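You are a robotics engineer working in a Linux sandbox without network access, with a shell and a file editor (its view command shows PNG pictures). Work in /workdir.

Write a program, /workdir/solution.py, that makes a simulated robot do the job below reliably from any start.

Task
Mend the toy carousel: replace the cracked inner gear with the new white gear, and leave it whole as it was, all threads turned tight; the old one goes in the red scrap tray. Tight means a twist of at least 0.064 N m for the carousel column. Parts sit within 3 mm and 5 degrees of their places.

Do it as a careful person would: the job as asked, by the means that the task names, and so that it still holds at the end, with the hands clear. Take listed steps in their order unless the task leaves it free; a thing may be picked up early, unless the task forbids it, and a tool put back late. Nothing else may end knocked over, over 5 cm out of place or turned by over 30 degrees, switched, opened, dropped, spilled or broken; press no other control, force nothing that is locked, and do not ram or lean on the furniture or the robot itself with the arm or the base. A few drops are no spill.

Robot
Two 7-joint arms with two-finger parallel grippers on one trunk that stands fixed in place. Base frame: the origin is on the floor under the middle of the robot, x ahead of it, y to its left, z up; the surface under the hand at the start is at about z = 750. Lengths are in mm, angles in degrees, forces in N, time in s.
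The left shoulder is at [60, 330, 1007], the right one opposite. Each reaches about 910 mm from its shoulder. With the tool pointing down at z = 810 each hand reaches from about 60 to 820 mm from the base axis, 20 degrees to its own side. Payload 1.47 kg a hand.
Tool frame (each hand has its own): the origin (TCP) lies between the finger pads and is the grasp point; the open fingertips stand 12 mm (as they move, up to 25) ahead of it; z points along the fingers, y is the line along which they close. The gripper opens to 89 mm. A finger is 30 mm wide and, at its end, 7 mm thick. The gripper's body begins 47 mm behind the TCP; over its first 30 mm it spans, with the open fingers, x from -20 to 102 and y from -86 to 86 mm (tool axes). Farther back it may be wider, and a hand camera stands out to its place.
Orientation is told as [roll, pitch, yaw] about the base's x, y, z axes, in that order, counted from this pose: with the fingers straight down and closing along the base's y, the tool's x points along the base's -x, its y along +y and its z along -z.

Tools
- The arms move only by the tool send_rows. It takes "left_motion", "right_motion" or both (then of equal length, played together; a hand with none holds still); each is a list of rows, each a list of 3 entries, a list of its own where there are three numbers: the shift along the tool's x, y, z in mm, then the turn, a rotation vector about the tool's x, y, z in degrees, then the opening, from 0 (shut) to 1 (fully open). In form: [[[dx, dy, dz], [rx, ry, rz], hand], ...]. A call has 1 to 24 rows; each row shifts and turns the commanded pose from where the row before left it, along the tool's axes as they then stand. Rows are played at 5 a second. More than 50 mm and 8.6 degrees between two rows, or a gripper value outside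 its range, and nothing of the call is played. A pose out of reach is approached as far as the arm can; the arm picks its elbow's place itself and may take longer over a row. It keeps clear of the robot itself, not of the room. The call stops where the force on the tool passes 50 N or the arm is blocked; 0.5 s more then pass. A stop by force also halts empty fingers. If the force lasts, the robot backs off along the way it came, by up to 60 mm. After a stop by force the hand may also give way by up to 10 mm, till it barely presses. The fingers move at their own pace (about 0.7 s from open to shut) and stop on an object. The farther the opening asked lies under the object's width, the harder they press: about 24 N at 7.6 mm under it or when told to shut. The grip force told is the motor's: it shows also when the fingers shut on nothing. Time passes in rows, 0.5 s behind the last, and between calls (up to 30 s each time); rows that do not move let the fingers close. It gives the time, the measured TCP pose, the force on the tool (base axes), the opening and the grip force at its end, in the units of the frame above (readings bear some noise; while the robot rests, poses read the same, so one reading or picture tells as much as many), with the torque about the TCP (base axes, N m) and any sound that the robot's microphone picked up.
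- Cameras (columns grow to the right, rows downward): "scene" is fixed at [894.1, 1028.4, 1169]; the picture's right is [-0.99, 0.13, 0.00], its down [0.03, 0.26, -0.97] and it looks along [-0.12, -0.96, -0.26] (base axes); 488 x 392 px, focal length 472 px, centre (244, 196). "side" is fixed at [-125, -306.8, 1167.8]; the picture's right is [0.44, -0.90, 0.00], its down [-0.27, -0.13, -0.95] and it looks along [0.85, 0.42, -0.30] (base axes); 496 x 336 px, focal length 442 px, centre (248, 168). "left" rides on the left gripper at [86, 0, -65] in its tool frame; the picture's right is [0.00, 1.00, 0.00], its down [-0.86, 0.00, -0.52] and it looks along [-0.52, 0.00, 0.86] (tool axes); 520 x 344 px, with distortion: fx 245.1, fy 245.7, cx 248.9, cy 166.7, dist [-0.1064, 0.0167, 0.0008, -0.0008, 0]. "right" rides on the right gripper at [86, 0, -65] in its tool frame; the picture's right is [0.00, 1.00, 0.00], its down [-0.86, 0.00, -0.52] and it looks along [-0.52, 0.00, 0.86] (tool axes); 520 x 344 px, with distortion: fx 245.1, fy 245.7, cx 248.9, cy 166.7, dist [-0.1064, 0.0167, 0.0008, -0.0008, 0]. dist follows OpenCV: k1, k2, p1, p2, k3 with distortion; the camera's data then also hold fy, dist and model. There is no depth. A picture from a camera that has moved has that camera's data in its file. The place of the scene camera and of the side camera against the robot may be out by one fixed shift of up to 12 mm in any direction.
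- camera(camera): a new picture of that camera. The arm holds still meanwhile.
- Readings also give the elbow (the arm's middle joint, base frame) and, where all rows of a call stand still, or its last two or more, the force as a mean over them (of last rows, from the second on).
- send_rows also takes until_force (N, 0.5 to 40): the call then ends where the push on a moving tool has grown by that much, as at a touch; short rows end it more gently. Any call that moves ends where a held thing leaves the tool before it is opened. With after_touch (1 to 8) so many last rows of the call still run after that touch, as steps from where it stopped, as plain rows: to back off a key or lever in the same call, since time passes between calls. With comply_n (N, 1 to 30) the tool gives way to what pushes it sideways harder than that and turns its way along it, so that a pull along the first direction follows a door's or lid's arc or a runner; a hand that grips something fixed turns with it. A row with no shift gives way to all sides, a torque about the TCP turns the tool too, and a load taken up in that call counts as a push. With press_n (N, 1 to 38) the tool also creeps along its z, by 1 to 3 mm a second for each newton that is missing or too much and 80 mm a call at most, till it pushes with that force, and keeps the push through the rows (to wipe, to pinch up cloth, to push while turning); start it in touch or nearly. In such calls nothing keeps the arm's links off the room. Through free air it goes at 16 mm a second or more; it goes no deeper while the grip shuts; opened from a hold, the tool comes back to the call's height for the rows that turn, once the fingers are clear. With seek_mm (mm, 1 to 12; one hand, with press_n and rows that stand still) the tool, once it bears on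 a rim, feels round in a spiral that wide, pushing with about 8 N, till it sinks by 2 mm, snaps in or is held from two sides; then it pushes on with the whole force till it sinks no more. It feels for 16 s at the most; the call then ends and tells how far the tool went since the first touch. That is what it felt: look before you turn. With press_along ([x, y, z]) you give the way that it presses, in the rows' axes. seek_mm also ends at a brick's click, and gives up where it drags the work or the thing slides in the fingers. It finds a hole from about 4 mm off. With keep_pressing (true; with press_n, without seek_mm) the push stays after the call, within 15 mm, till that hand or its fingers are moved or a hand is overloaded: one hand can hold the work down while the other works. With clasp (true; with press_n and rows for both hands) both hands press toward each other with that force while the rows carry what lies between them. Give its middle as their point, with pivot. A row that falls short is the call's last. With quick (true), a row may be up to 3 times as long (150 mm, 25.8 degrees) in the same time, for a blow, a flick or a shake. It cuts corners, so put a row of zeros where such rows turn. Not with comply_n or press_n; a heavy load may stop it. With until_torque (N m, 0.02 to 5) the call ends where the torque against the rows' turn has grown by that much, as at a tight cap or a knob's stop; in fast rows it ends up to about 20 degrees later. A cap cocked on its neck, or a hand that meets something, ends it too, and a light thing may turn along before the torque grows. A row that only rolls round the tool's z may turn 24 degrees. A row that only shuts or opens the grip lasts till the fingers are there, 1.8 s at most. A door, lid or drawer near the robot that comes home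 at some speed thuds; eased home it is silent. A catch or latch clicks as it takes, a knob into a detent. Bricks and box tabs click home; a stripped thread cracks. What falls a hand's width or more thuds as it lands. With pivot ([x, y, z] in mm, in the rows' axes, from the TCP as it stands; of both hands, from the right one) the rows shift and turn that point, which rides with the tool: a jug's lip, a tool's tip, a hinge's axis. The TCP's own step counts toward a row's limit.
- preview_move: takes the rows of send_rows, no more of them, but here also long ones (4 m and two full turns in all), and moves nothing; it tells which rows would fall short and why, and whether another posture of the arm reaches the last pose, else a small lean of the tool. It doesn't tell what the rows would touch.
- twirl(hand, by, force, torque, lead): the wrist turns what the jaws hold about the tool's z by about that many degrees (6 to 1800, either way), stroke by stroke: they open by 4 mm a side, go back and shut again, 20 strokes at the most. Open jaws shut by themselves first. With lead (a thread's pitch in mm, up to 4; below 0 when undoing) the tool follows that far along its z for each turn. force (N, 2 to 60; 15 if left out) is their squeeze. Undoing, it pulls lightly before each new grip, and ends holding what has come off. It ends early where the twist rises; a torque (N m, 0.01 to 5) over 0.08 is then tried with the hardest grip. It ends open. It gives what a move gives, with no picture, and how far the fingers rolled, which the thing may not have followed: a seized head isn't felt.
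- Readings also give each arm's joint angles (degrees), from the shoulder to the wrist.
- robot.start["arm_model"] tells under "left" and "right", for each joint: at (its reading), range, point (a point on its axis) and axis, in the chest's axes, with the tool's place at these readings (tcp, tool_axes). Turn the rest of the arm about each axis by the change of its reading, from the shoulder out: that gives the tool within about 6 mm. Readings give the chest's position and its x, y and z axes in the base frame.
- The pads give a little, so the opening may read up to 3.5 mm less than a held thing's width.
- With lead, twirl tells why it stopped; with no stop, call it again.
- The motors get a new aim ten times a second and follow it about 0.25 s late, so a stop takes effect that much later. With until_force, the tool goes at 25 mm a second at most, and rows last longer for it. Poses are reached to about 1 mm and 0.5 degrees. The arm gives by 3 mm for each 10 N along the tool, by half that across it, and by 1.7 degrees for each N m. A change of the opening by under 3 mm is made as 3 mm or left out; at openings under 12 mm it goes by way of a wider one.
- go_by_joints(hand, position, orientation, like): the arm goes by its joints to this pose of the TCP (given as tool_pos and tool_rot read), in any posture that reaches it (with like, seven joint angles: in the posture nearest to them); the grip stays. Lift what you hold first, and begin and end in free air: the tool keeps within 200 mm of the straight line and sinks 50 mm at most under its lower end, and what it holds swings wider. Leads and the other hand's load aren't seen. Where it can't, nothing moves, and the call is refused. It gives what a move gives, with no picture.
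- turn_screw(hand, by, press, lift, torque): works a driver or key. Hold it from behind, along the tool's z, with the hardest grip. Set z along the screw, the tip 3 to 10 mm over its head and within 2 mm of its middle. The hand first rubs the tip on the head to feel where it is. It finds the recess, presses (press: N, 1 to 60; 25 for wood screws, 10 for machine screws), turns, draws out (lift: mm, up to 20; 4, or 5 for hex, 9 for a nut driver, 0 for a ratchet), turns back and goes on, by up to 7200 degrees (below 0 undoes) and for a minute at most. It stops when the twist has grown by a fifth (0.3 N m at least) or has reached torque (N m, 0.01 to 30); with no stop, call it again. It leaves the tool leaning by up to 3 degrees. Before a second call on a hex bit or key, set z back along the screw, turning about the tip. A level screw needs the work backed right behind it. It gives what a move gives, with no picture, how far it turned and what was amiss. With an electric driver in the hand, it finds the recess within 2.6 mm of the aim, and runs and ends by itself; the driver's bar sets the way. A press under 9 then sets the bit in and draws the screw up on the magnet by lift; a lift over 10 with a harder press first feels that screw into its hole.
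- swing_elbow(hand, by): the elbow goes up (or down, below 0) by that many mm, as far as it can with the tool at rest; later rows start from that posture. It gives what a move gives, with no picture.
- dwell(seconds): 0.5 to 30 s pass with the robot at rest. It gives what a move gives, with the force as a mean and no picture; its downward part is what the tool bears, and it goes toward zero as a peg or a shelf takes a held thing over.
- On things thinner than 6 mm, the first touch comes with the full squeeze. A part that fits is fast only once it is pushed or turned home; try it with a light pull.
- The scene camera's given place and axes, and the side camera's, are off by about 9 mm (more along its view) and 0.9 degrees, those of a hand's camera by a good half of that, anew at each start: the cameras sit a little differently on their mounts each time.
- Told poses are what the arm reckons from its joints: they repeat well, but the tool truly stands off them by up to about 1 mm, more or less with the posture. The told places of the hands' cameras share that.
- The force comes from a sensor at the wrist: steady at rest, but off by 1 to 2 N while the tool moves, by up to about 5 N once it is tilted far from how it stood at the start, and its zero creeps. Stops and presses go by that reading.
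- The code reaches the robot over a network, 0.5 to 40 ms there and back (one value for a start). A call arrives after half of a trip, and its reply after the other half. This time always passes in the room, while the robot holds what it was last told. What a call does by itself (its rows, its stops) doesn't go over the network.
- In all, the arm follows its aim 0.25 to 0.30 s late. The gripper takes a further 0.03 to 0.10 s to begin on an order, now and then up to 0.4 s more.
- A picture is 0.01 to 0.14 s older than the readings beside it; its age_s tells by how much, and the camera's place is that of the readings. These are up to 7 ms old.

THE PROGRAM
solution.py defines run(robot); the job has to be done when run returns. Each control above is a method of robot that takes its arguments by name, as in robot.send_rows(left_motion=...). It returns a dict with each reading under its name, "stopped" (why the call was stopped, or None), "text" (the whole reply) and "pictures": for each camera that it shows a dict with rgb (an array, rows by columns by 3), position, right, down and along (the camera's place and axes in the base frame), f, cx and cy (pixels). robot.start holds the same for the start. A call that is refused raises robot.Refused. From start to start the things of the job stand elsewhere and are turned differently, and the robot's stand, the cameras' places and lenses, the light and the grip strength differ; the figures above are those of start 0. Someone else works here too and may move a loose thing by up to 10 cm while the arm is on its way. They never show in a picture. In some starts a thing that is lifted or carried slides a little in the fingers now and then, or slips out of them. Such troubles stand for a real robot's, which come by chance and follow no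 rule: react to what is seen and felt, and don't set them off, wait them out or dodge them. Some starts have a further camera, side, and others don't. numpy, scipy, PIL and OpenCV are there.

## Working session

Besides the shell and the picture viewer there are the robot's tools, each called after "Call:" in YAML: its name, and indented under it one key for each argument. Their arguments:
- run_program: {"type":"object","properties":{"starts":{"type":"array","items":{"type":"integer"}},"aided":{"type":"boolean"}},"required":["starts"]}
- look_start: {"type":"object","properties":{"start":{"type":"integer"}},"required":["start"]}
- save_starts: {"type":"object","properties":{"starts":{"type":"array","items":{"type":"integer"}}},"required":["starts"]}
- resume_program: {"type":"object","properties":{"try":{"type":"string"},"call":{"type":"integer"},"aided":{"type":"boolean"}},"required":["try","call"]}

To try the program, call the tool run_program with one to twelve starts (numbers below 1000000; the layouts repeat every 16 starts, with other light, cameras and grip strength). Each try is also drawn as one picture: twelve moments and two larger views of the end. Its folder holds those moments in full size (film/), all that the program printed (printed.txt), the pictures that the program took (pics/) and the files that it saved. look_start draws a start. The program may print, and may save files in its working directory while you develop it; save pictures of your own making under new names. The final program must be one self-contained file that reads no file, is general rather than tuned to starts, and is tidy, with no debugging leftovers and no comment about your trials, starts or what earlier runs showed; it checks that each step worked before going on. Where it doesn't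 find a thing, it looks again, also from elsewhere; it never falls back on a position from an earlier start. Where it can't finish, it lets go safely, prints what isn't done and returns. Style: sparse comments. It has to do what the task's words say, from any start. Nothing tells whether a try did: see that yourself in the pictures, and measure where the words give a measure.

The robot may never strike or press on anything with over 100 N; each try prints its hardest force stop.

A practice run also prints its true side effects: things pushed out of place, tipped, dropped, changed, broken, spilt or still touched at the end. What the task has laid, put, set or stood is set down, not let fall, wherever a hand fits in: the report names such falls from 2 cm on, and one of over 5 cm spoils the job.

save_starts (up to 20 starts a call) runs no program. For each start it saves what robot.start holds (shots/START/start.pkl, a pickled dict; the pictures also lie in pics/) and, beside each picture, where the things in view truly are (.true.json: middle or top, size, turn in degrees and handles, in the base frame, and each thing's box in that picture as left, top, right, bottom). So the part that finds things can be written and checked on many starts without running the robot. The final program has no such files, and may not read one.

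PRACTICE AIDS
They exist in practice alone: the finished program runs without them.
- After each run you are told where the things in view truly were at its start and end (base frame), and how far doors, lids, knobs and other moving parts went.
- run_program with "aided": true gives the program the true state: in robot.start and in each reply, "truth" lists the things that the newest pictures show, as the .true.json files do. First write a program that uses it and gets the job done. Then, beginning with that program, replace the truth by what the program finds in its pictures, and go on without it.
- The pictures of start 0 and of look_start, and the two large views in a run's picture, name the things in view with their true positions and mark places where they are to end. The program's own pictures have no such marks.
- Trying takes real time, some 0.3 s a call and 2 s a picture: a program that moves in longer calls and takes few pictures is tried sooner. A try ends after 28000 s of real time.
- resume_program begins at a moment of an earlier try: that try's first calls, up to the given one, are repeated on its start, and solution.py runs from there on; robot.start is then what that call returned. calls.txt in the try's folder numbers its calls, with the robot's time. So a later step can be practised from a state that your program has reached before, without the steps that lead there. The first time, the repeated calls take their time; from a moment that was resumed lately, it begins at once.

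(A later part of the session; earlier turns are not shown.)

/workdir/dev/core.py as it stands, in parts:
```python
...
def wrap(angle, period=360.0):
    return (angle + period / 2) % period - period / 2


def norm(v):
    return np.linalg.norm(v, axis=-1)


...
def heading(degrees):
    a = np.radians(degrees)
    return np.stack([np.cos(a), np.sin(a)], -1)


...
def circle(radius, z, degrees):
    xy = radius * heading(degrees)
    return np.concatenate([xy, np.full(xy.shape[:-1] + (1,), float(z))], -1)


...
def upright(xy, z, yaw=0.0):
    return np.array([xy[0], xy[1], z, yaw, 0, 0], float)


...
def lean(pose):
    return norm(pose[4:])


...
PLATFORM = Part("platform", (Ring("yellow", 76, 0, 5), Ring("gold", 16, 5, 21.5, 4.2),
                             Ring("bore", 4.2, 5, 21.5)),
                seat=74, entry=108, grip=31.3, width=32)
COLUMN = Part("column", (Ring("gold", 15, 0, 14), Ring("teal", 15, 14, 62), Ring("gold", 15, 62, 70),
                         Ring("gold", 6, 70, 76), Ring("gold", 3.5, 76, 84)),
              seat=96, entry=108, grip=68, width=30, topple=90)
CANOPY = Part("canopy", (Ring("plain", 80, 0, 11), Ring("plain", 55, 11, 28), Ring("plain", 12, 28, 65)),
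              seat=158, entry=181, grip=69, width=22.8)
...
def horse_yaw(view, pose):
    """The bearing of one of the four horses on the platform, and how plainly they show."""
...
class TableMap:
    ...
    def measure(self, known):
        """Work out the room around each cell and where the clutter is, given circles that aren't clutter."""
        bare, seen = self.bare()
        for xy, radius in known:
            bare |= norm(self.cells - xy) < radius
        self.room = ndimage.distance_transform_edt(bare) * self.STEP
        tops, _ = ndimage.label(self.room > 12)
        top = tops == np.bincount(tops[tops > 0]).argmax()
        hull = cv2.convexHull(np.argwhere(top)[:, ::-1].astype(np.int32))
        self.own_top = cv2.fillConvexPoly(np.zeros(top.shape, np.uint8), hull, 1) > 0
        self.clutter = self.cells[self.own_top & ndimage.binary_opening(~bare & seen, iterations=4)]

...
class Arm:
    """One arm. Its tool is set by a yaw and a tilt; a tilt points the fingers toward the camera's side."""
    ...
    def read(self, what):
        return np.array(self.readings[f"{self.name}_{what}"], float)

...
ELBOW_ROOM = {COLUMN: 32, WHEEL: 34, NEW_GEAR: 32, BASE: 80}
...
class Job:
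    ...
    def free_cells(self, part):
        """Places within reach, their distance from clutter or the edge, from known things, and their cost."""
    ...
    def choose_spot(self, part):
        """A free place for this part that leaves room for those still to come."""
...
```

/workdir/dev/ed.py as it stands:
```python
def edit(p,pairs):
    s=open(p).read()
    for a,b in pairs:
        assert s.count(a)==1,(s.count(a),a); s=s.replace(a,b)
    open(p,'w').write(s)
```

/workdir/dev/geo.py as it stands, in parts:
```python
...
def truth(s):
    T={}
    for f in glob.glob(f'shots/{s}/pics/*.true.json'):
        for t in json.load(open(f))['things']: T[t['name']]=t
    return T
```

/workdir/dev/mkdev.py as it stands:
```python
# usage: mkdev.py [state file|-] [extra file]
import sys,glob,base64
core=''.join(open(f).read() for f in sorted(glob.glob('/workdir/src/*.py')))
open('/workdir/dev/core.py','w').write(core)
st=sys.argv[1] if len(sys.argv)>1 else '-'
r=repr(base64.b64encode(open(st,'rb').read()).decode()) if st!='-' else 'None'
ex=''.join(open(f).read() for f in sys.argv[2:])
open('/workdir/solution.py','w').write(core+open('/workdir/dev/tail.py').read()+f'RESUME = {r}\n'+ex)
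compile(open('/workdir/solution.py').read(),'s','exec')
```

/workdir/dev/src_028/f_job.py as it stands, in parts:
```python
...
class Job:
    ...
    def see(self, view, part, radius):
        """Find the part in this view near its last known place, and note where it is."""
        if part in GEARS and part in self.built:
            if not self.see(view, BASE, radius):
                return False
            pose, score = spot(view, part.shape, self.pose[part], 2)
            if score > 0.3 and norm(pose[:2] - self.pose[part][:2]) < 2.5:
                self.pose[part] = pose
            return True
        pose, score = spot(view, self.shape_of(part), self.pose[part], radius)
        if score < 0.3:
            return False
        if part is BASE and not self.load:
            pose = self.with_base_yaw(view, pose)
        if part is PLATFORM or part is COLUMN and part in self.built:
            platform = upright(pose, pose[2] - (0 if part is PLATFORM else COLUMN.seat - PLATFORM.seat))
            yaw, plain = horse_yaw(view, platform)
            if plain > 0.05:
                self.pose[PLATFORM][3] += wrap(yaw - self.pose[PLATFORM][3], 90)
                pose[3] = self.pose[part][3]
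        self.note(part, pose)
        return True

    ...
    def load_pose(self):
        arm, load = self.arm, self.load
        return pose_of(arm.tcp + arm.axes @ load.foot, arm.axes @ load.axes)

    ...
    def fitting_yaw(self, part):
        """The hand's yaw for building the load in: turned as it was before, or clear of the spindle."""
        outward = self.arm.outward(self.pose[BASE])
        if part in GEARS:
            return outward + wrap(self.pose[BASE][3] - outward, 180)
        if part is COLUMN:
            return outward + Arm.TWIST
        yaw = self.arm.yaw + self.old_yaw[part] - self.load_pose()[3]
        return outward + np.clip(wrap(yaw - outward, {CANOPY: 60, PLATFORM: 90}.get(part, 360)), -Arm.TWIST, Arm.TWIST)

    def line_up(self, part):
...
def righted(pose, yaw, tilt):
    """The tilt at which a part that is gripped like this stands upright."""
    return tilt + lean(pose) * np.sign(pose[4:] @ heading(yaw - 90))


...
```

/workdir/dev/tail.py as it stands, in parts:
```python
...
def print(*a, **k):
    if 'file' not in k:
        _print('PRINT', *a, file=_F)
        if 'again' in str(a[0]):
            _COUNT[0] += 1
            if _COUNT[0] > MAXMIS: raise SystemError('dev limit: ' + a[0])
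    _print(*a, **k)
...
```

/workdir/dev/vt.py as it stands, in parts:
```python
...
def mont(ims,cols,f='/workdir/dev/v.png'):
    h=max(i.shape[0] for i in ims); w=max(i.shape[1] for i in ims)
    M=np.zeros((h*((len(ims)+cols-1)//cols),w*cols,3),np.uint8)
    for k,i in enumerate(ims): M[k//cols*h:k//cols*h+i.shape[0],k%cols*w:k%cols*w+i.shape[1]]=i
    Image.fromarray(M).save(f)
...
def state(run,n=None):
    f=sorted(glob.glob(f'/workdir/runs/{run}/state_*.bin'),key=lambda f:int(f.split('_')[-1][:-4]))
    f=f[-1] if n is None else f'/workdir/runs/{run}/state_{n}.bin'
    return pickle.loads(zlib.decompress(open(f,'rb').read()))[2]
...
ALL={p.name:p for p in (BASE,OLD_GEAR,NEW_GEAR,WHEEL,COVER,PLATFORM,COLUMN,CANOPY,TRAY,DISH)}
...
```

View /workdir/runs/028_start31/film.png

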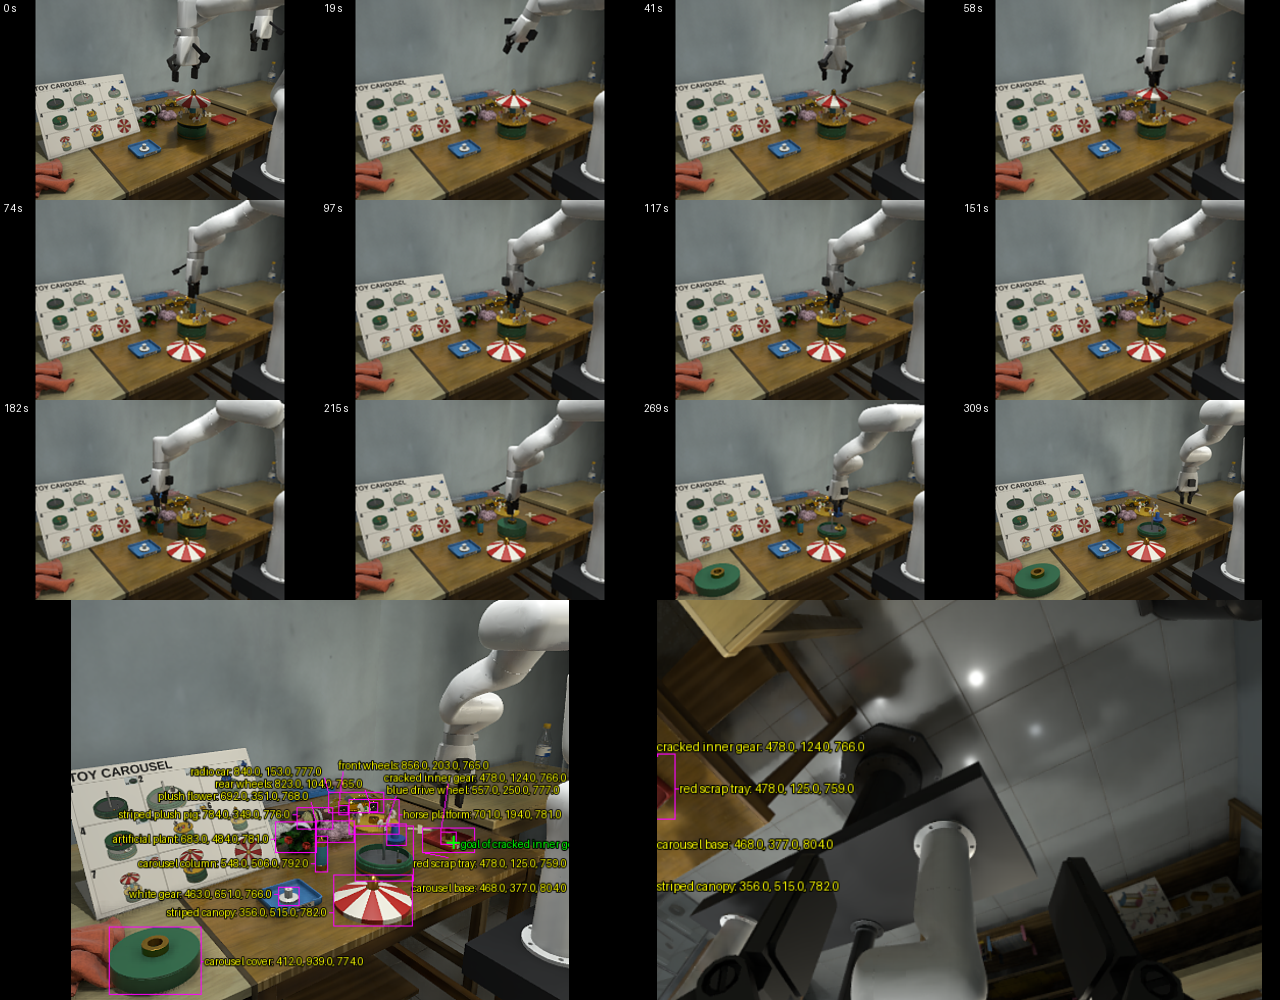

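```bash
cd /workdir && PYTHONPATH=dev python - <<'E'
from ed import edit
edit('src/f_job.py',[("    return tilt + lean(pose) * np.sign(pose[4:] @ heading(yaw - 90))","    return round(tilt + lean(pose) * np.sign(pose[4:] @ heading(yaw - 90)))")])
E
python dev/mkdev.py; sed -n 262,306p runs/028_start31/log.txt | cut -c1-140 | tail -28; cat > dev/t11.py <<'E'
from vt import *
ims=[]
for run in sys.argv[1:]:
    s=state(run)[0]; m=s['map'][2]; cells=m['cells']; room=m['room']; own=m['own_top']
    im=np.zeros(room.shape+(3,),np.uint8); im[...,1]=np.clip(room*2.5,0,255); im[...,2]=own*90; im[room>0,0]=60
    sc=2; im=cv2.resize(im,None,fx=sc,fy=sc,interpolation=cv2.INTER_NEAREST)
    def px(xy): i=(np.array(xy[:2])-cells[0,0])/4*sc+sc/2; return int(i[1]),int(i[0])
    for k,p in s['pose'].items(): cv2.circle(im,px(p),int(ALL[k[1]].radius/4*sc) if 'tray' not in k[1] and 'dish' not in k[1] else 27,(255,255,255),1)
    sh=(60,330) if s['main'][1]=='left' else (60,-330)
    cv2.circle(im,px(sh),int(708/4*sc),(255,255,0),1)
    cv2.putText(im,run,(5,15),0,.5,(255,255,255))
    ims.append(im)
mont(ims,min(len(ims),2))
E
cd dev && python t11.py 028_start31 028_start29
```

```text
#183 t221 l1  p[467.1 377.3 881.4] r[-0.1 0.0 -173.4] F[0.1 -0.2 0.4] T[0.030 0.010 0.000] w62.3 f0.1  
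#184 t223 l10 until_force=4 p[466.7 377.6 831.7] r[-0.1 -0.1 -173.4] F[0.2 -0.3 0.1] T[0.040 0.040 0.010] w62.3 f0.0  
#185 t224 l1  p[466.9 377.6 832.1] r[-0.1 0.0 -173.4] F[0.0 -0.2 0.0] T[0.040 0.010 0.000] w62.3 f0.0  
#186 pic left
     spot green r8 [466.7 377.0 777.2 -22.7 0.0 0.0] score 0.59 0.1s
   see cover True [466.7 377.0 777.2 -22.7] moved 0.6 ERR [-1.3 0.0] true [468.0, 377.0, 799.0] yaw -112.0 tilt 0
#187 t225 l1  p[466.9 377.6 832.1] r[-0.1 0.0 -173.4] F[0.2 -0.2 0.1] T[0.040 0.030 0.000] w62.3 f0.1  
#188 t226 l1  p[467.2 376.3 832.1] r[0.6 0.0 -173.4] F[0.5 0.0 0.4] T[0.000 0.080 -0.010] w62.3 f0.0  
#189 t226 l1  p[466.5 376.7 832.0] r[-0.1 0.0 -173.4] F[0.2 0.1 0.3] T[-0.020 0.030 -0.010] w62.3 f0.1  
#190 t228 l1  p[466.4 376.7 832.0] r[-0.1 0.0 -173.4] F[0.3 0.3 0.4] T[-0.050 0.030 0.000] w42.0 f28.4  
#191 t230 l8  p[466.3 376.8 924.6] r[-0.1 0.0 -173.4] F[-0.1 0.2 -1.4] T[-0.020 -0.010 -0.010] w42.0 f27.7  
> set_down
#192 t231 l1  p[465.9 377.1 935.8] r[-0.1 0.0 -173.4] F[0.5 -0.4 -1.0] T[0.070 0.080 0.000] w42.0 f27.6  
#193 t236 l19  p[406.9 930.8 938.2] r[-0.1 0.3 -120.0] F[-0.1 0.1 -1.4] T[-0.020 -0.010 -0.010] w42.0 f28.1  
#194 t238 l5  p[411.6 937.4 833.5] r[-0.1 0.0 -119.9] F[0.7 0.1 -0.8] T[-0.020 0.120 0.000] w42.0 f27.6  
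#195 t239 l1  p[410.5 938.1 833.1] r[-0.1 -0.1 -119.9] F[0.1 -0.3 -1.0] T[0.050 0.020 0.000] w42.0 f27.2  
#196 pic left
  other orange t-shirt
   INHAND cover true-model(tool) [0.7 0.0 -1.2] tilt 0 model lean 0.1
   drop -0.7 match 0.66
#197 t242 l12 until_force=3 p[410.7 938.0 806.3] r[-0.2 0.0 -119.9] F[0.1 -0.2 0.3] T[0.060 0.060 0.010] w42.0 f27.8 STOP TOUCH as was asked
#198 t243 l1  p[410.8 938.0 806.3] r[-0.2 0.0 -119.9] F[0.4 -0.1 0.0] T[0.020 0.060 0.000] w60.3 f0.1  
#199 t245 l1  p[411.1 937.7 830.3] r[0.3 0.0 -119.9] F[0.3 -0.6 0.1] T[0.090 0.050 0.000] w60.3 f0.1  
#200 t246 l1  p[410.3 937.9 855.6] r[0.3 0.0 -119.9] F[0.6 0.2 0.2] T[-0.030 0.090 0.000] w60.3 f0.0  
#201 t247 l1  p[410.8 938.4 856.4] r[0.3 0.0 -119.9] F[0.3 0.0 0.0] T[-0.010 0.050 0.000] w60.3 f0.0  
#202 pic left
     spot green r24 [411.9 938.5 750.4 30.7 0.0 0.0] score 0.71 0.1s
   see cover True [411.9 938.5 750.4 30.7] moved 1.2 ERR [-0.1 -0.5] true [412.0, 939.0, 774.0] yaw -58.0 tilt 2
```

View /workdir/dev/v.png

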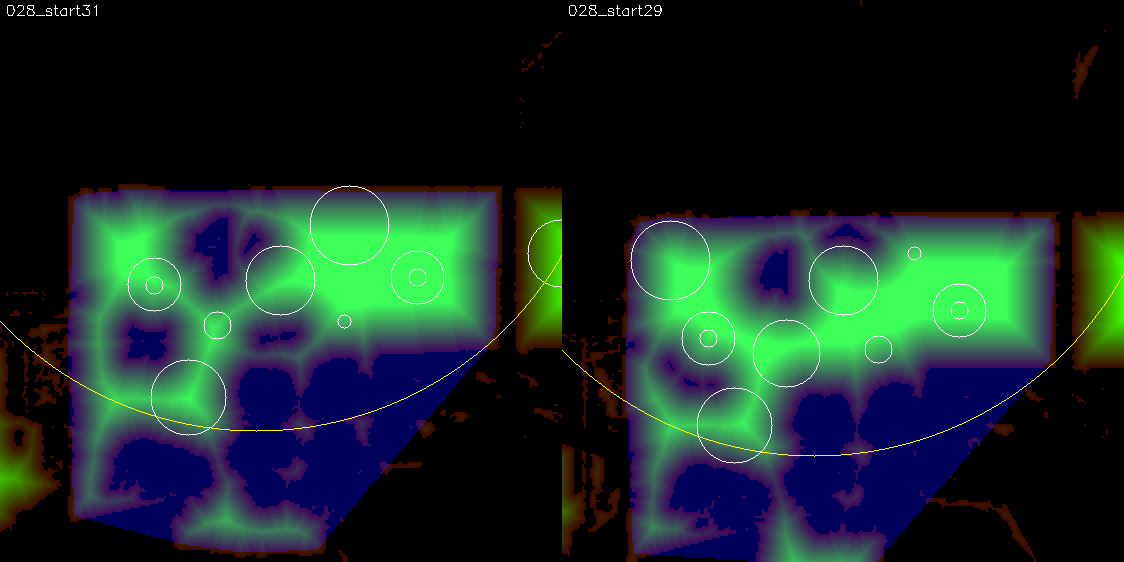

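```bash
cd /workdir && PYTHONPATH=dev python - <<'E'
from ed import edit
edit('src/d_scene.py',[("self.room = ndimage.distance_transform_edt(bare) * self.STEP","self.room = ndimage.distance_transform_edt(np.pad(bare, 1))[1:-1, 1:-1] * self.STEP")])
E
python dev/mkdev.py; cat > dev/t12.py <<'E'
from vt import *
import core
def load(run,n=None):
    f=sorted(glob.glob(f'/workdir/runs/{run}/state_*.bin'),key=lambda f:int(f.split('_')[-1][:-4]))[0] if n is None else f'/workdir/runs/{run}/state_{n}.bin'
    st=pickle.loads(zlib.decompress(open(f,'rb').read()))[2]
    job=object.__new__(Job); job.arms=[object.__new__(Arm) for _ in range(2)]
    def conv(o):
        if isinstance(o, tuple) and o and isinstance(o[0], str):
            if o[0]=='PART': return ALL[o[1]]
            if o[0]=='ARM': return job.arms[o[1]=='right']
            if o[0]=='OBJ':
                x=object.__new__(getattr(core,o[1])); vars(x).update(conv(o[2])); return x
        if isinstance(o,dict): return {conv(k):conv(v) for k,v in o.items()}
        if isinstance(o,list): return [conv(v) for v in o]
        return o
    vars(job).update(conv(st[0]))
    for a,d in zip(job.arms,st[1]): vars(a).update(d)
    return job
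if __name__=='__main__':
  for d in sys.argv[1:]:
    run=d.split('/')[-1]; j=load(run)
    j.map.room=ndimage.distance_transform_edt(np.pad(j.map.room>0,1))[1:-1,1:-1]*4.0
    j.plan={}; j.choose_spot(CANOPY)
    out=[]
    for p,xy in j.plan.items():
        cells,room,gaps,cost=j.free_cells(p); k=norm(cells-xy).argmin()
        size=lambda q: ELBOW_ROOM.get(q,q.radius)
        left=min([gaps[k]]+[norm(xy-x2)-size(q) for q,x2 in j.plan.items() if q is not p])-size(p)
        out.append(f'{p.name[:4]}({xy[0]:.0f},{xy[1]:.0f}) g{left:.0f} r{room[k]-p.radius:.0f}')
    print(run,int(run.split('start')[1])%16,*out)
E
cd dev && python t12.py ../runs/028_* ../runs/022_*
```

```text
028_start16 0 cano(816,367) g20 r-1 plat(416,-41) g26 r10 cove(624,183) g29 r15 driv(360,-185) g41 r42 colu(696,295) g28 r42 whit(720,79) g35 r97
028_start18 2 cove(399,-54) g25 r12 cano(831,402) g9 r-5 plat(711,274) g19 r4 colu(479,66) g25 r42 driv(487,-158) g32 r35 whit(519,-14) g19 r29
028_start19 3 cano(657,-106) g26 r12 plat(345,-82) g13 r-8 cove(457,-194) g13 r-6 driv(505,94) g28 r26 whit(745,334) g33 r43 colu(689,246) g36 r51
028_start23 7 plat(612,308) g24 r8 cano(596,-228) g0 r-12 cove(612,612) g58 r-4 driv(708,452) g35 r35 whit(604,4) g37 r50 colu(604,452) g36 r54
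028_start25 9 plat(600,-126) g26 r12 cano(816,346) g38 r14 cove(656,218) g18 r10 driv(416,-238) g39 r37 colu(304,-118) g33 r47 whit(472,66) g65 r34
028_start27 11 cove(318,-201) g22 r9 plat(758,255) g17 r2 cano(630,-169) g29 r12 driv(646,151) g36 r42 whit(406,-89) g41 r45 colu(710,71) g35 r91
028_start29 13 cano(377,43) g28 r12 cove(561,275) g32 r25 plat(705,171) g32 r14 driv(361,531) g41 r55 colu(537,483) g42 r69
028_start31 15 plat(356,514) g20 r4 cove(548,522) g15 r6 cano(700,194) g41 r18 driv(556,250) g41 r63 colu(348,122) g43 r55
028_start37 5 plat(615,302) g22 r12 cano(599,-226) g6 r-8 cove(607,614) g71 r-3 driv(599,-26) g43 r43 colu(647,446) g40 r53 whit(759,230) g34 r43
028_start42 10 cano(706,-366) g32 r16 plat(498,-110) g28 r17 cove(442,-294) g27 r18 colu(578,-454) g43 r57 driv(714,-190) g33 r24 whit(378,-182) g27 r40
028_start63 15 plat(708,195) g52 r20 cano(356,515) g16 r0 cove(548,523) g15 r6 driv(556,251) g41 r51 colu(356,59) g40 r60
028_start70 6 cove(735,-367) g21 r9 cano(391,-223) g34 r16 plat(599,-463) g21 r5 whit(631,81) g32 r40 driv(695,-239) g27 r27 colu(463,-351) g35 r45
022_start39 7 cove(660,444) g16 r2 cano(604,612) g27 r-16 plat(604,292) g12 r-4 colu(580,-76) g15 r30 driv(588,28) g25 r28 whit(676,4) g21 r108
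022_start49 1 plat(383,51) g37 r24 cove(383,731) g38 r21 cano(703,195) g40 r18 driv(351,459) g38 r43 colu(343,563) g38 r53
022_start50 2 cove(392,-60) g27 r12 cano(832,404) g9 r-4 plat(712,276) g19 r6 driv(488,76) g25 r27 colu(496,-148) g34 r50 whit(512,-12) g24 r37
022_start53 5 cove(600,286) g16 r2 cano(768,14) g4 r-12 plat(624,446) g16 r0 colu(760,230) g33 r45 driv(608,614) g59 r39 whit(608,-26) g41 r54
022_start55 7 plat(628,443) g17 r-1 cano(588,-229) g5 r-16 cove(596,283) g15 r-2 driv(588,11) g30 r31 colu(684,3) g23 r111 whit(756,459) g21 r37
022_start58 10 cano(706,-367) g32 r13 plat(506,-103) g30 r12 cove(442,-295) g31 r18 whit(386,-175) g31 r40 colu(706,-199) g24 r43 driv(578,-455) g41 r43
022_start60 12 plat(607,384) g37 r21 cano(271,944) g19 r0 cove(463,496) g33 r17 driv(447,656) g41 r54 colu(319,448) g41 r79
022_start61 13 cano(370,107) g29 r12 cove(562,275) g32 r27 plat(706,171) g32 r15 driv(362,531) g41 r55 colu(546,491) g47 r59
022_start62 14 cano(796,103) g17 r-1 plat(388,-81) g30 r17 cove(716,295) g11 r-3 colu(684,-1) g32 r48 driv(460,39) g30 r31 whit(460,-201) g32 r43
022_start63 15 plat(612,235) g28 r8 cano(356,515) g16 r0 cove(708,51) g62 r18 driv(524,523) g41 r56 colu(356,59) g40 r61
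022_start68 4 cove(482,-45) g37 r26 cano(642,59) g40 r56 whit(346,-237) g37 r53 driv(538,-421) g45 r43 plat(666,-333) g37 r18 colu(378,-141) g37 r61
022_start70 6 cano(391,-222) g33 r16 plat(599,-462) g21 r6 cove(735,-366) g21 r7 driv(463,-350) g33 r31 whit(631,82) g32 r40 colu(695,-238) g29 r43
```

Call:
run_program:
  starts: [63,70]
  aided: true

```text
start 63: the program ran to its end; ended at 589 s after 485 calls; force stops 0; side effects: none; picture: runs/029_start63/film.png
truly, at the start (base frame, mm): carousel base middle [468.0, 378.0, 804.0], turned -113.0 degrees; white gear middle [463.0, 651.0, 766.0], turned -92.0 degrees; carousel cover middle [468.0, 378.0, 799.0], turned -113.0 degrees; horse platform middle [468.0, 378.0, 855.0], turned -113.0 degrees; striped canopy middle [468.0, 378.0, 941.0], turned -113.0 degrees; carousel column middle [468.0, 378.0, 888.0], turned -113.0 degrees; scrap tray top [478.0, 125.0, 754.0], turned -87.0 degrees; red scrap tray middle [478.0, 125.0, 759.0], turned -87.0 degrees; blue spares dish middle [463.0, 651.0, 759.0], turned -92.0 degrees; artificial plant middle [683.0, 484.0, 781.0], turned -129.0 degrees
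truly, at the end (base frame, mm): carousel base middle [469.0, 378.0, 804.0], turned -116.0 degrees; carousel cover middle [470.0, 380.0, 799.0], turned -115.0 degrees; horse platform middle [470.0, 378.0, 855.0], turned -116.0 degrees; striped canopy middle [469.0, 379.0, 941.0], turned -113.0 degrees; carousel column middle [469.0, 378.0, 889.0], turned 72.0 degrees; cracked inner gear middle [475.0, 124.0, 766.0], turned 154.0 degrees; scrap tray top [478.0, 125.0, 754.0], turned -87.0 degrees; blue spares dish middle [463.0, 651.0, 759.0], turned -92.0 degrees
truly, parts that move: drive stick turns from 0 (shut) to 25 (open) degrees: -0 at the start, -0 to -0 on the way, -0 at the end; front wheels turns from 0 (shut) to 360 (open) degrees: 0 at the start, 0 to 0 on the way, 0 at the end; rear wheels turns from 0 (shut) to 360 (open) degrees: 0 at the start, 0 to 0 on the way, 0 at the end; pink box lid turns from 0 (shut) to 115 (open) degrees: -0 at the start, -0 to -0 on the way, -0 at the end

start 70: the program ran to its end; ended at 719 s after 546 calls; force stops 0; side effects: none; picture: runs/029_start70/film.png
truly, at the start (base frame, mm): carousel base middle [631.0, -63.0, 804.0], turned -92.0 degrees; white gear middle [821.0, 85.0, 766.0], turned -148.0 degrees; carousel cover middle [631.0, -63.0, 799.0], turned -92.0 degrees; horse platform middle [631.0, -63.0, 855.0], turned -92.0 degrees; striped canopy middle [631.0, -63.0, 941.0], turned -92.0 degrees; scrap tray top [568.0, -263.0, 754.0], turned -139.0 degrees; red scrap tray middle [568.0, -263.0, 759.0], turned -139.0 degrees
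truly, at the end (base frame, mm): carousel base middle [631.0, -63.0, 804.0], turned -93.0 degrees; white gear middle [629.0, -99.0, 782.0], turned -132.0 degrees; carousel cover middle [631.0, -62.0, 799.0], turned -94.0 degrees; horse platform middle [631.0, -63.0, 855.0], turned -89.0 degrees; striped canopy middle [631.0, -63.0, 941.0], turned -33.0 degrees; carousel column middle [631.0, -63.0, 888.0], turned 40.0 degrees; cracked inner gear middle [567.0, -262.0, 766.0], turned -173.0 degrees; scrap tray top [568.0, -263.0, 754.0], turned -139.0 degrees
truly, parts that move: drive stick turns from 0 (shut) to 25 (open) degrees: -0 at the start, -0 to -0 on the way, -0 at the end; rear wheels turns from 0 (shut) to 360 (open) degrees: 0 at the start, 0 to 0 on the way, 0 at the end; front wheels turns from 0 (shut) to 360 (open) degrees: 0 at the start, 0 to 0 on the way, 0 at the end; pink box lid turns from 0 (shut) to 115 (open) degrees: -0 at the start, -0 to -0 on the way, -0 at the end; blue pencil case lid turns from 0 (shut) to 115 (open) degrees: -0 at the start, -0 to -0 on the way, -0 at the end; light button slides from 0 (shut) to 3 (open) mm: -0 at the start, -0 to -0 on the way, -0 at the end
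```

```bash
cd /workdir && cat > dev/sume.py <<'E'
import sys,numpy as np
w=lambda a,p=360:(a+p/2)%p-p/2
for d in sys.argv[1:]:
    T=[eval(l) for l in open(d+'/truth.txt')]
    last={}; rel={}
    for n,t,*_ in T:
        last.update(t)
        for k in t:
            if 'base' in last and 'yaw' in t[k]: rel[k]=(np.subtract(t[k]['centre'],last['base']['centre']),w(t[k]['yaw']-last['base']['yaw']),t[k].get('tilt'))
    print(d.split('/')[-1],*[f"{k[:5]} d{np.hypot(*rel[k][0][:2]):.1f} z{rel[k][0][2]:.0f} y{rel[k][1]:.0f} t{rel[k][2]} |" for k in('white gear','drive wheel','cover','platform','column','canopy') if k in rel])
E
python dev/sume.py runs/022_* runs/029_* runs/021_*
```

```text
022_start39 white d36.1 z-22 y7 t0 | drive d0.0 z-7 y-1 t0 | cover d1.0 z-5 y0 t0 | platf d1.4 z51 y-3 t0 | colum d0.0 z85 y-178 t0 | canop d0.0 z137 y63 t0 |
022_start49 white d36.9 z-22 y-70 t0 | drive d0.0 z-7 y5 t0 | cover d0.0 z-5 y1 t0 | platf d0.0 z51 y1 t0 | colum d0.0 z84 y-138 t0 | canop d0.0 z137 y6 t0 |
022_start50 white d36.8 z-22 y76 t0 | drive d0.0 z-7 y1 t0 | cover d1.0 z-5 y0 t0 | platf d0.0 z51 y11 t0 | colum d0.0 z85 y-177 t0 | canop d0.0 z137 y0 t0 |
022_start53 white d36.1 z-22 y-158 t0 | drive d0.0 z-7 y0 t0 | cover d1.0 z-5 y0 t0 | platf d0.0 z51 y0 t0 | colum d0.0 z85 y-175 t0 | canop d0.0 z137 y62 t0 |
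022_start55 white d36.4 z-22 y7 t0 | drive d1.0 z-7 y0 t0 | cover d1.0 z-5 y0 t0 | platf d1.0 z51 y-86 t0 | colum d0.0 z85 y-177 t0 | canop d0.0 z137 y60 t0 |
022_start58 white d35.8 z-22 y32 t0 | drive d0.0 z-7 y-9 t0 | cover d0.0 z-5 y0 t0 | platf d1.0 z51 y6 t0 | colum d0.0 z85 y-173 t0 | canop d1.4 z137 y-2 t0 |
022_start60 white d36.1 z-22 y111 t0 | drive d1.0 z-7 y1 t0 | cover d0.0 z-5 y0 t0 | platf d0.0 z51 y9 t0 | colum d0.0 z84 y142 t0 | canop d0.0 z137 y1 t0 |
022_start61 white d35.8 z-22 y71 t0 | drive d0.0 z-7 y1 t0 | cover d1.4 z-5 y1 t0 | platf d0.0 z51 y2 t0 | colum d0.0 z84 y-134 t0 | canop d0.0 z137 y2 t0 |
022_start62 white d36.5 z-22 y137 t0 | drive d1.0 z-7 y-3 t0 | cover d0.0 z-5 y0 t0 | platf d1.0 z51 y6 t0 | colum d0.0 z85 y-156 t0 | canop d0.0 z137 y0 t0 |
022_start63 white d35.8 z-22 y52 t0 | drive d1.0 z-7 y-2 t0 | cover d1.0 z-5 y0 t0 | platf d0.0 z51 y-1 t0 | colum d0.0 z84 y160 t0 | canop d0.0 z137 y1 t0 |
022_start68 white d36.2 z-22 y-64 t0 | drive d0.0 z-7 y-3 t0 | cover d1.0 z-5 y1 t0 | platf d0.0 z51 y-1 t0 | colum d0.0 z84 y-159 t0 | canop d0.0 z137 y61 t0 |
022_start70 white d36.0 z-22 y-23 t0 | drive d0.0 z-7 y-5 t0 | cover d320.7 z-33 y-28 t0 | platf d401.3 z-23 y-13 t0 | colum d186.3 z-12 y53 t0 | canop d287.1 z-22 y37 t0 |
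029_start63 white d35.8 z-22 y50 t0 | drive d0.0 z-7 y0 t0 | cover d2.2 z-5 y1 t0 | platf d1.0 z51 y0 t0 | colum d0.0 z85 y-172 t0 | canop d1.0 z137 y3 t0 |
029_start70 white d36.1 z-22 y-39 t0 | drive d0.0 z-7 y-4 t0 | cover d1.0 z-5 y-1 t0 | platf d0.0 z51 y4 t0 | colum d0.0 z84 y133 t0 | canop d0.0 z137 y60 t0 |
021_start26 white d35.4 z-22 y-127 t0 | drive d0.0 z-7 y-6 t0 | cover d0.0 z-5 y-6 t0 | platf d1.0 z51 y-1 t0 | colum d0.0 z84 y67 t0 | canop d1.0 z137 y-75 t0 |
021_start32 white d37.2 z-22 y-122 t0 | drive d0.0 z-7 y0 t0 | cover d1.0 z-5 y0 t0 | platf d0.0 z51 y-81 t0 | colum d0.0 z84 y-162 t0 | canop d0.0 z137 y-1 t0 |
021_start35 white d36.7 z-22 y18 t0 | drive d0.0 z-7 y-2 t0 | cover d1.4 z-5 y1 t0 | platf d0.0 z51 y6 t0 | colum d0.0 z84 y-158 t0 | canop d0.0 z137 y1 t0 |
021_start36 white d36.4 z-22 y-49 t0 | drive d0.0 z-7 y1 t0 | cover d1.0 z-5 y0 t0 | platf d1.0 z51 y-1 t0 | colum d0.0 z84 y-178 t0 | canop d0.0 z137 y2 t0 |
021_start38 white d36.0 z-22 y-14 t0 | drive d0.0 z-7 y2 t0 | cover d1.0 z-5 y-1 t0 | platf d0.0 z51 y5 t0 | colum d0.0 z85 y-173 t0 | canop d0.0 z137 y-2 t0 |
021_start39 white d217.8 z-38 y24 t0 | cover d0.0 z-5 y0 t0 | platf d0.0 z51 y0 t0 | colum d135.0 z-12 y19 t0 | canop d477.2 z-22 y44 t0 |
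021_start40 white d36.4 z-22 y56 t0 | drive d0.0 z-7 y-3 t0 | cover d1.0 z-5 y0 t0 | platf d1.4 z51 y3 t0 | colum d0.0 z85 y-177 t0 | canop d1.0 z137 y0 t0 |
021_start41 white d36.4 z-22 y136 t0 | drive d0.0 z-7 y-9 t0 | cover d1.0 z-5 y0 t0 | platf d0.0 z51 y-3 t0 | colum d0.0 z84 y-179 t0 | canop d1.0 z137 y-1 t0 |
021_start43 white d36.0 z-22 y66 t0 | drive d0.0 z-7 y-5 t0 | cover d0.0 z-5 y0 t0 | platf d1.0 z51 y4 t0 | colum d0.0 z85 y-154 t0 | canop d0.0 z137 y4 t0 |
021_start44 white d36.0 z-22 y56 t0 | drive d1.0 z-7 y4 t0 | cover d1.0 z-5 y0 t0 | platf d0.0 z51 y1 t0 | colum d0.0 z84 y-178 t0 | canop d0.0 z137 y1 t0 |
```

```bash
cd /workdir && cat > dev/sumy.py <<'E'
import sys,re,numpy as np
w=lambda a,p=360:(a+p/2)%p-p/2
for d in sys.argv[1:]:
    T={t[0]:t[1] for t in map(eval,open(d+'/truth.txt'))}
    last={}; out=[]; b0=None
    for l in open(d+'/log.txt'):
        m=re.match(r'#(\d+) pic',l)
        if m: last.update(T[int(m[1])])
        if l.startswith(('=== remove column','=== remove platform','=== fit column','=== fit canopy','=== fit platform','=== fit cover')):
            b0=b0 if b0 is not None else last['base']['yaw']
            out.append(f"{l.split()[1][:3]}:{l.split()[2][:4]} b{w(last['base']['yaw']-b0):.0f} p{w(last['platform']['yaw']-b0):.0f} |")
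    print(d.split('/')[-1],*out)
E
python dev/sumy.py runs/022_start{50,58,60,62,55} runs/021_start{32,35,38,26}
```

```text
022_start50 rem:colu b0 p0 | rem:plat b1 p1 | fit:cove b1 p-51 | fit:plat b1 p-51 | fit:colu b1 p13 | fit:cano b0 p11 |
022_start58 rem:colu b0 p0 | rem:plat b0 p0 | fit:cove b0 p12 | fit:plat b0 p12 | fit:colu b1 p7 | fit:cano b2 p8 |
022_start60 rem:colu b0 p0 | rem:plat b0 p0 | fit:cove b0 p-3 | fit:plat b0 p-3 | fit:colu b0 p8 | fit:cano b-1 p8 |
022_start62 rem:colu b0 p0 | rem:plat b0 p0 | fit:cove b0 p-18 | fit:plat b0 p-18 | fit:colu b0 p6 | fit:cano b-1 p5 |
022_start55 rem:colu b0 p0 | rem:plat b1 p1 | fit:cove b1 p-37 | fit:plat b1 p-37 | fit:colu b1 p-86 | fit:cano b0 p-86 |
021_start32 rem:colu b0 p0 | rem:plat b1 p1 | fit:cove b1 p-73 | fit:plat b1 p-73 | fit:colu b1 p-80 | fit:cano b1 p-80 |
021_start35 rem:colu b0 p0 | rem:plat b0 p0 | fit:cove b-1 p-36 | fit:plat b-1 p-36 | fit:colu b-1 p5 | fit:cano b-1 p5 |
021_start38 rem:colu b0 p0 | rem:plat b1 p1 | fit:cove b1 p-26 | fit:plat b1 p-26 | fit:colu b1 p6 | fit:cano b1 p6 |
021_start26 rem:colu b0 p0 | rem:plat b79 p68 | fit:cove b79 p100 | fit:plat b79 p100 | fit:colu b79 p79 | fit:cano b75 p74 |
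```

```bash
cd /workdir && PYTHONPATH=dev python - <<'E'
from ed import edit
edit('src/f_job.py',[("""        if part is PLATFORM or part is COLUMN and part in self.built:
            platform = upright(pose, pose[2] - (0 if part is PLATFORM else COLUMN.seat - PLATFORM.seat))
            yaw, plain = horse_yaw(view, platform)
            if plain > 0.05:
                self.pose[PLATFORM][3] += wrap(yaw - self.pose[PLATFORM][3], 90)
                pose[3] = self.pose[part][3]
""","""        shifted = norm(pose[:2] - self.pose[part][:2]) > 4
        if part in (PLATFORM, COLUMN) and part in self.built or part is PLATFORM and shifted:
            platform = upright(pose, pose[2] - (part.seat - PLATFORM.seat))
            yaw, plain = horse_yaw(view, platform)
            if plain > 0.05:
                self.pose[PLATFORM][3] += wrap(yaw - self.pose[PLATFORM][3], 90)
                pose[3] = self.pose[part][3]
"""),
("""        yaw = self.arm.yaw + self.old_yaw[part] - self.load_pose()[3]
        return outward + np.clip(wrap(yaw - outward, {CANOPY: 60, PLATFORM: 90}.get(part, 360)), -Arm.TWIST, Arm.TWIST)
""","""        turn = wrap(self.arm.yaw + self.old_yaw[part] - self.load_pose()[3] - outward)
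        if self.load.tilt or abs(turn) > Arm.TWIST:
            turn = wrap(turn, {CANOPY: 60, PLATFORM: 90}.get(part, 360))
        return outward + np.clip(turn, -Arm.TWIST, Arm.TWIST)
""")])
E
grep -n "def inspect" -A16 src/f_job.py | head -5
```

```text
298:    def inspect(self, part):
299-        """Measure a part from close above its supposed place; tells whether it is there."""
300-        for _ in range(4):
301-            known = part.middle(self.pose[part])
302-            tcp, yaw = at(known, self.pose[part][2] + max(part.grip, 80) + 50), self.arm.outward(known)
```

```bash
cd /workdir && PYTHONPATH=dev python - <<'E'
from ed import edit
edit('src/f_job.py',[("""        shifted = norm(pose[:2] - self.pose[part][:2]) > 4
        if part in (PLATFORM, COLUMN) and part in self.built or part is PLATFORM and shifted:
            platform = upright(pose, pose[2] - (part.seat - PLATFORM.seat))
            yaw, plain = horse_yaw(view, platform)
            if plain > 0.05:
                self.pose[PLATFORM][3] += wrap(yaw - self.pose[PLATFORM][3], 90)
                pose[3] = self.pose[part][3]
""","""        if part is PLATFORM or part is COLUMN and part in self.built:
            yaw, plain = horse_yaw(view, upright(pose, pose[2] - (part.seat - PLATFORM.seat)))
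            turned = wrap(yaw - self.pose[PLATFORM][3], 90)
            if plain > 0.05 and (part in self.built or abs(turned) > 14):
                self.pose[PLATFORM][3] += turned
                pose[3] = self.pose[part][3]
""")])
E
python dev/mkdev.py && rm -rf dev/src_030 && cp -r src dev/src_030
```

```text
(no output)
```

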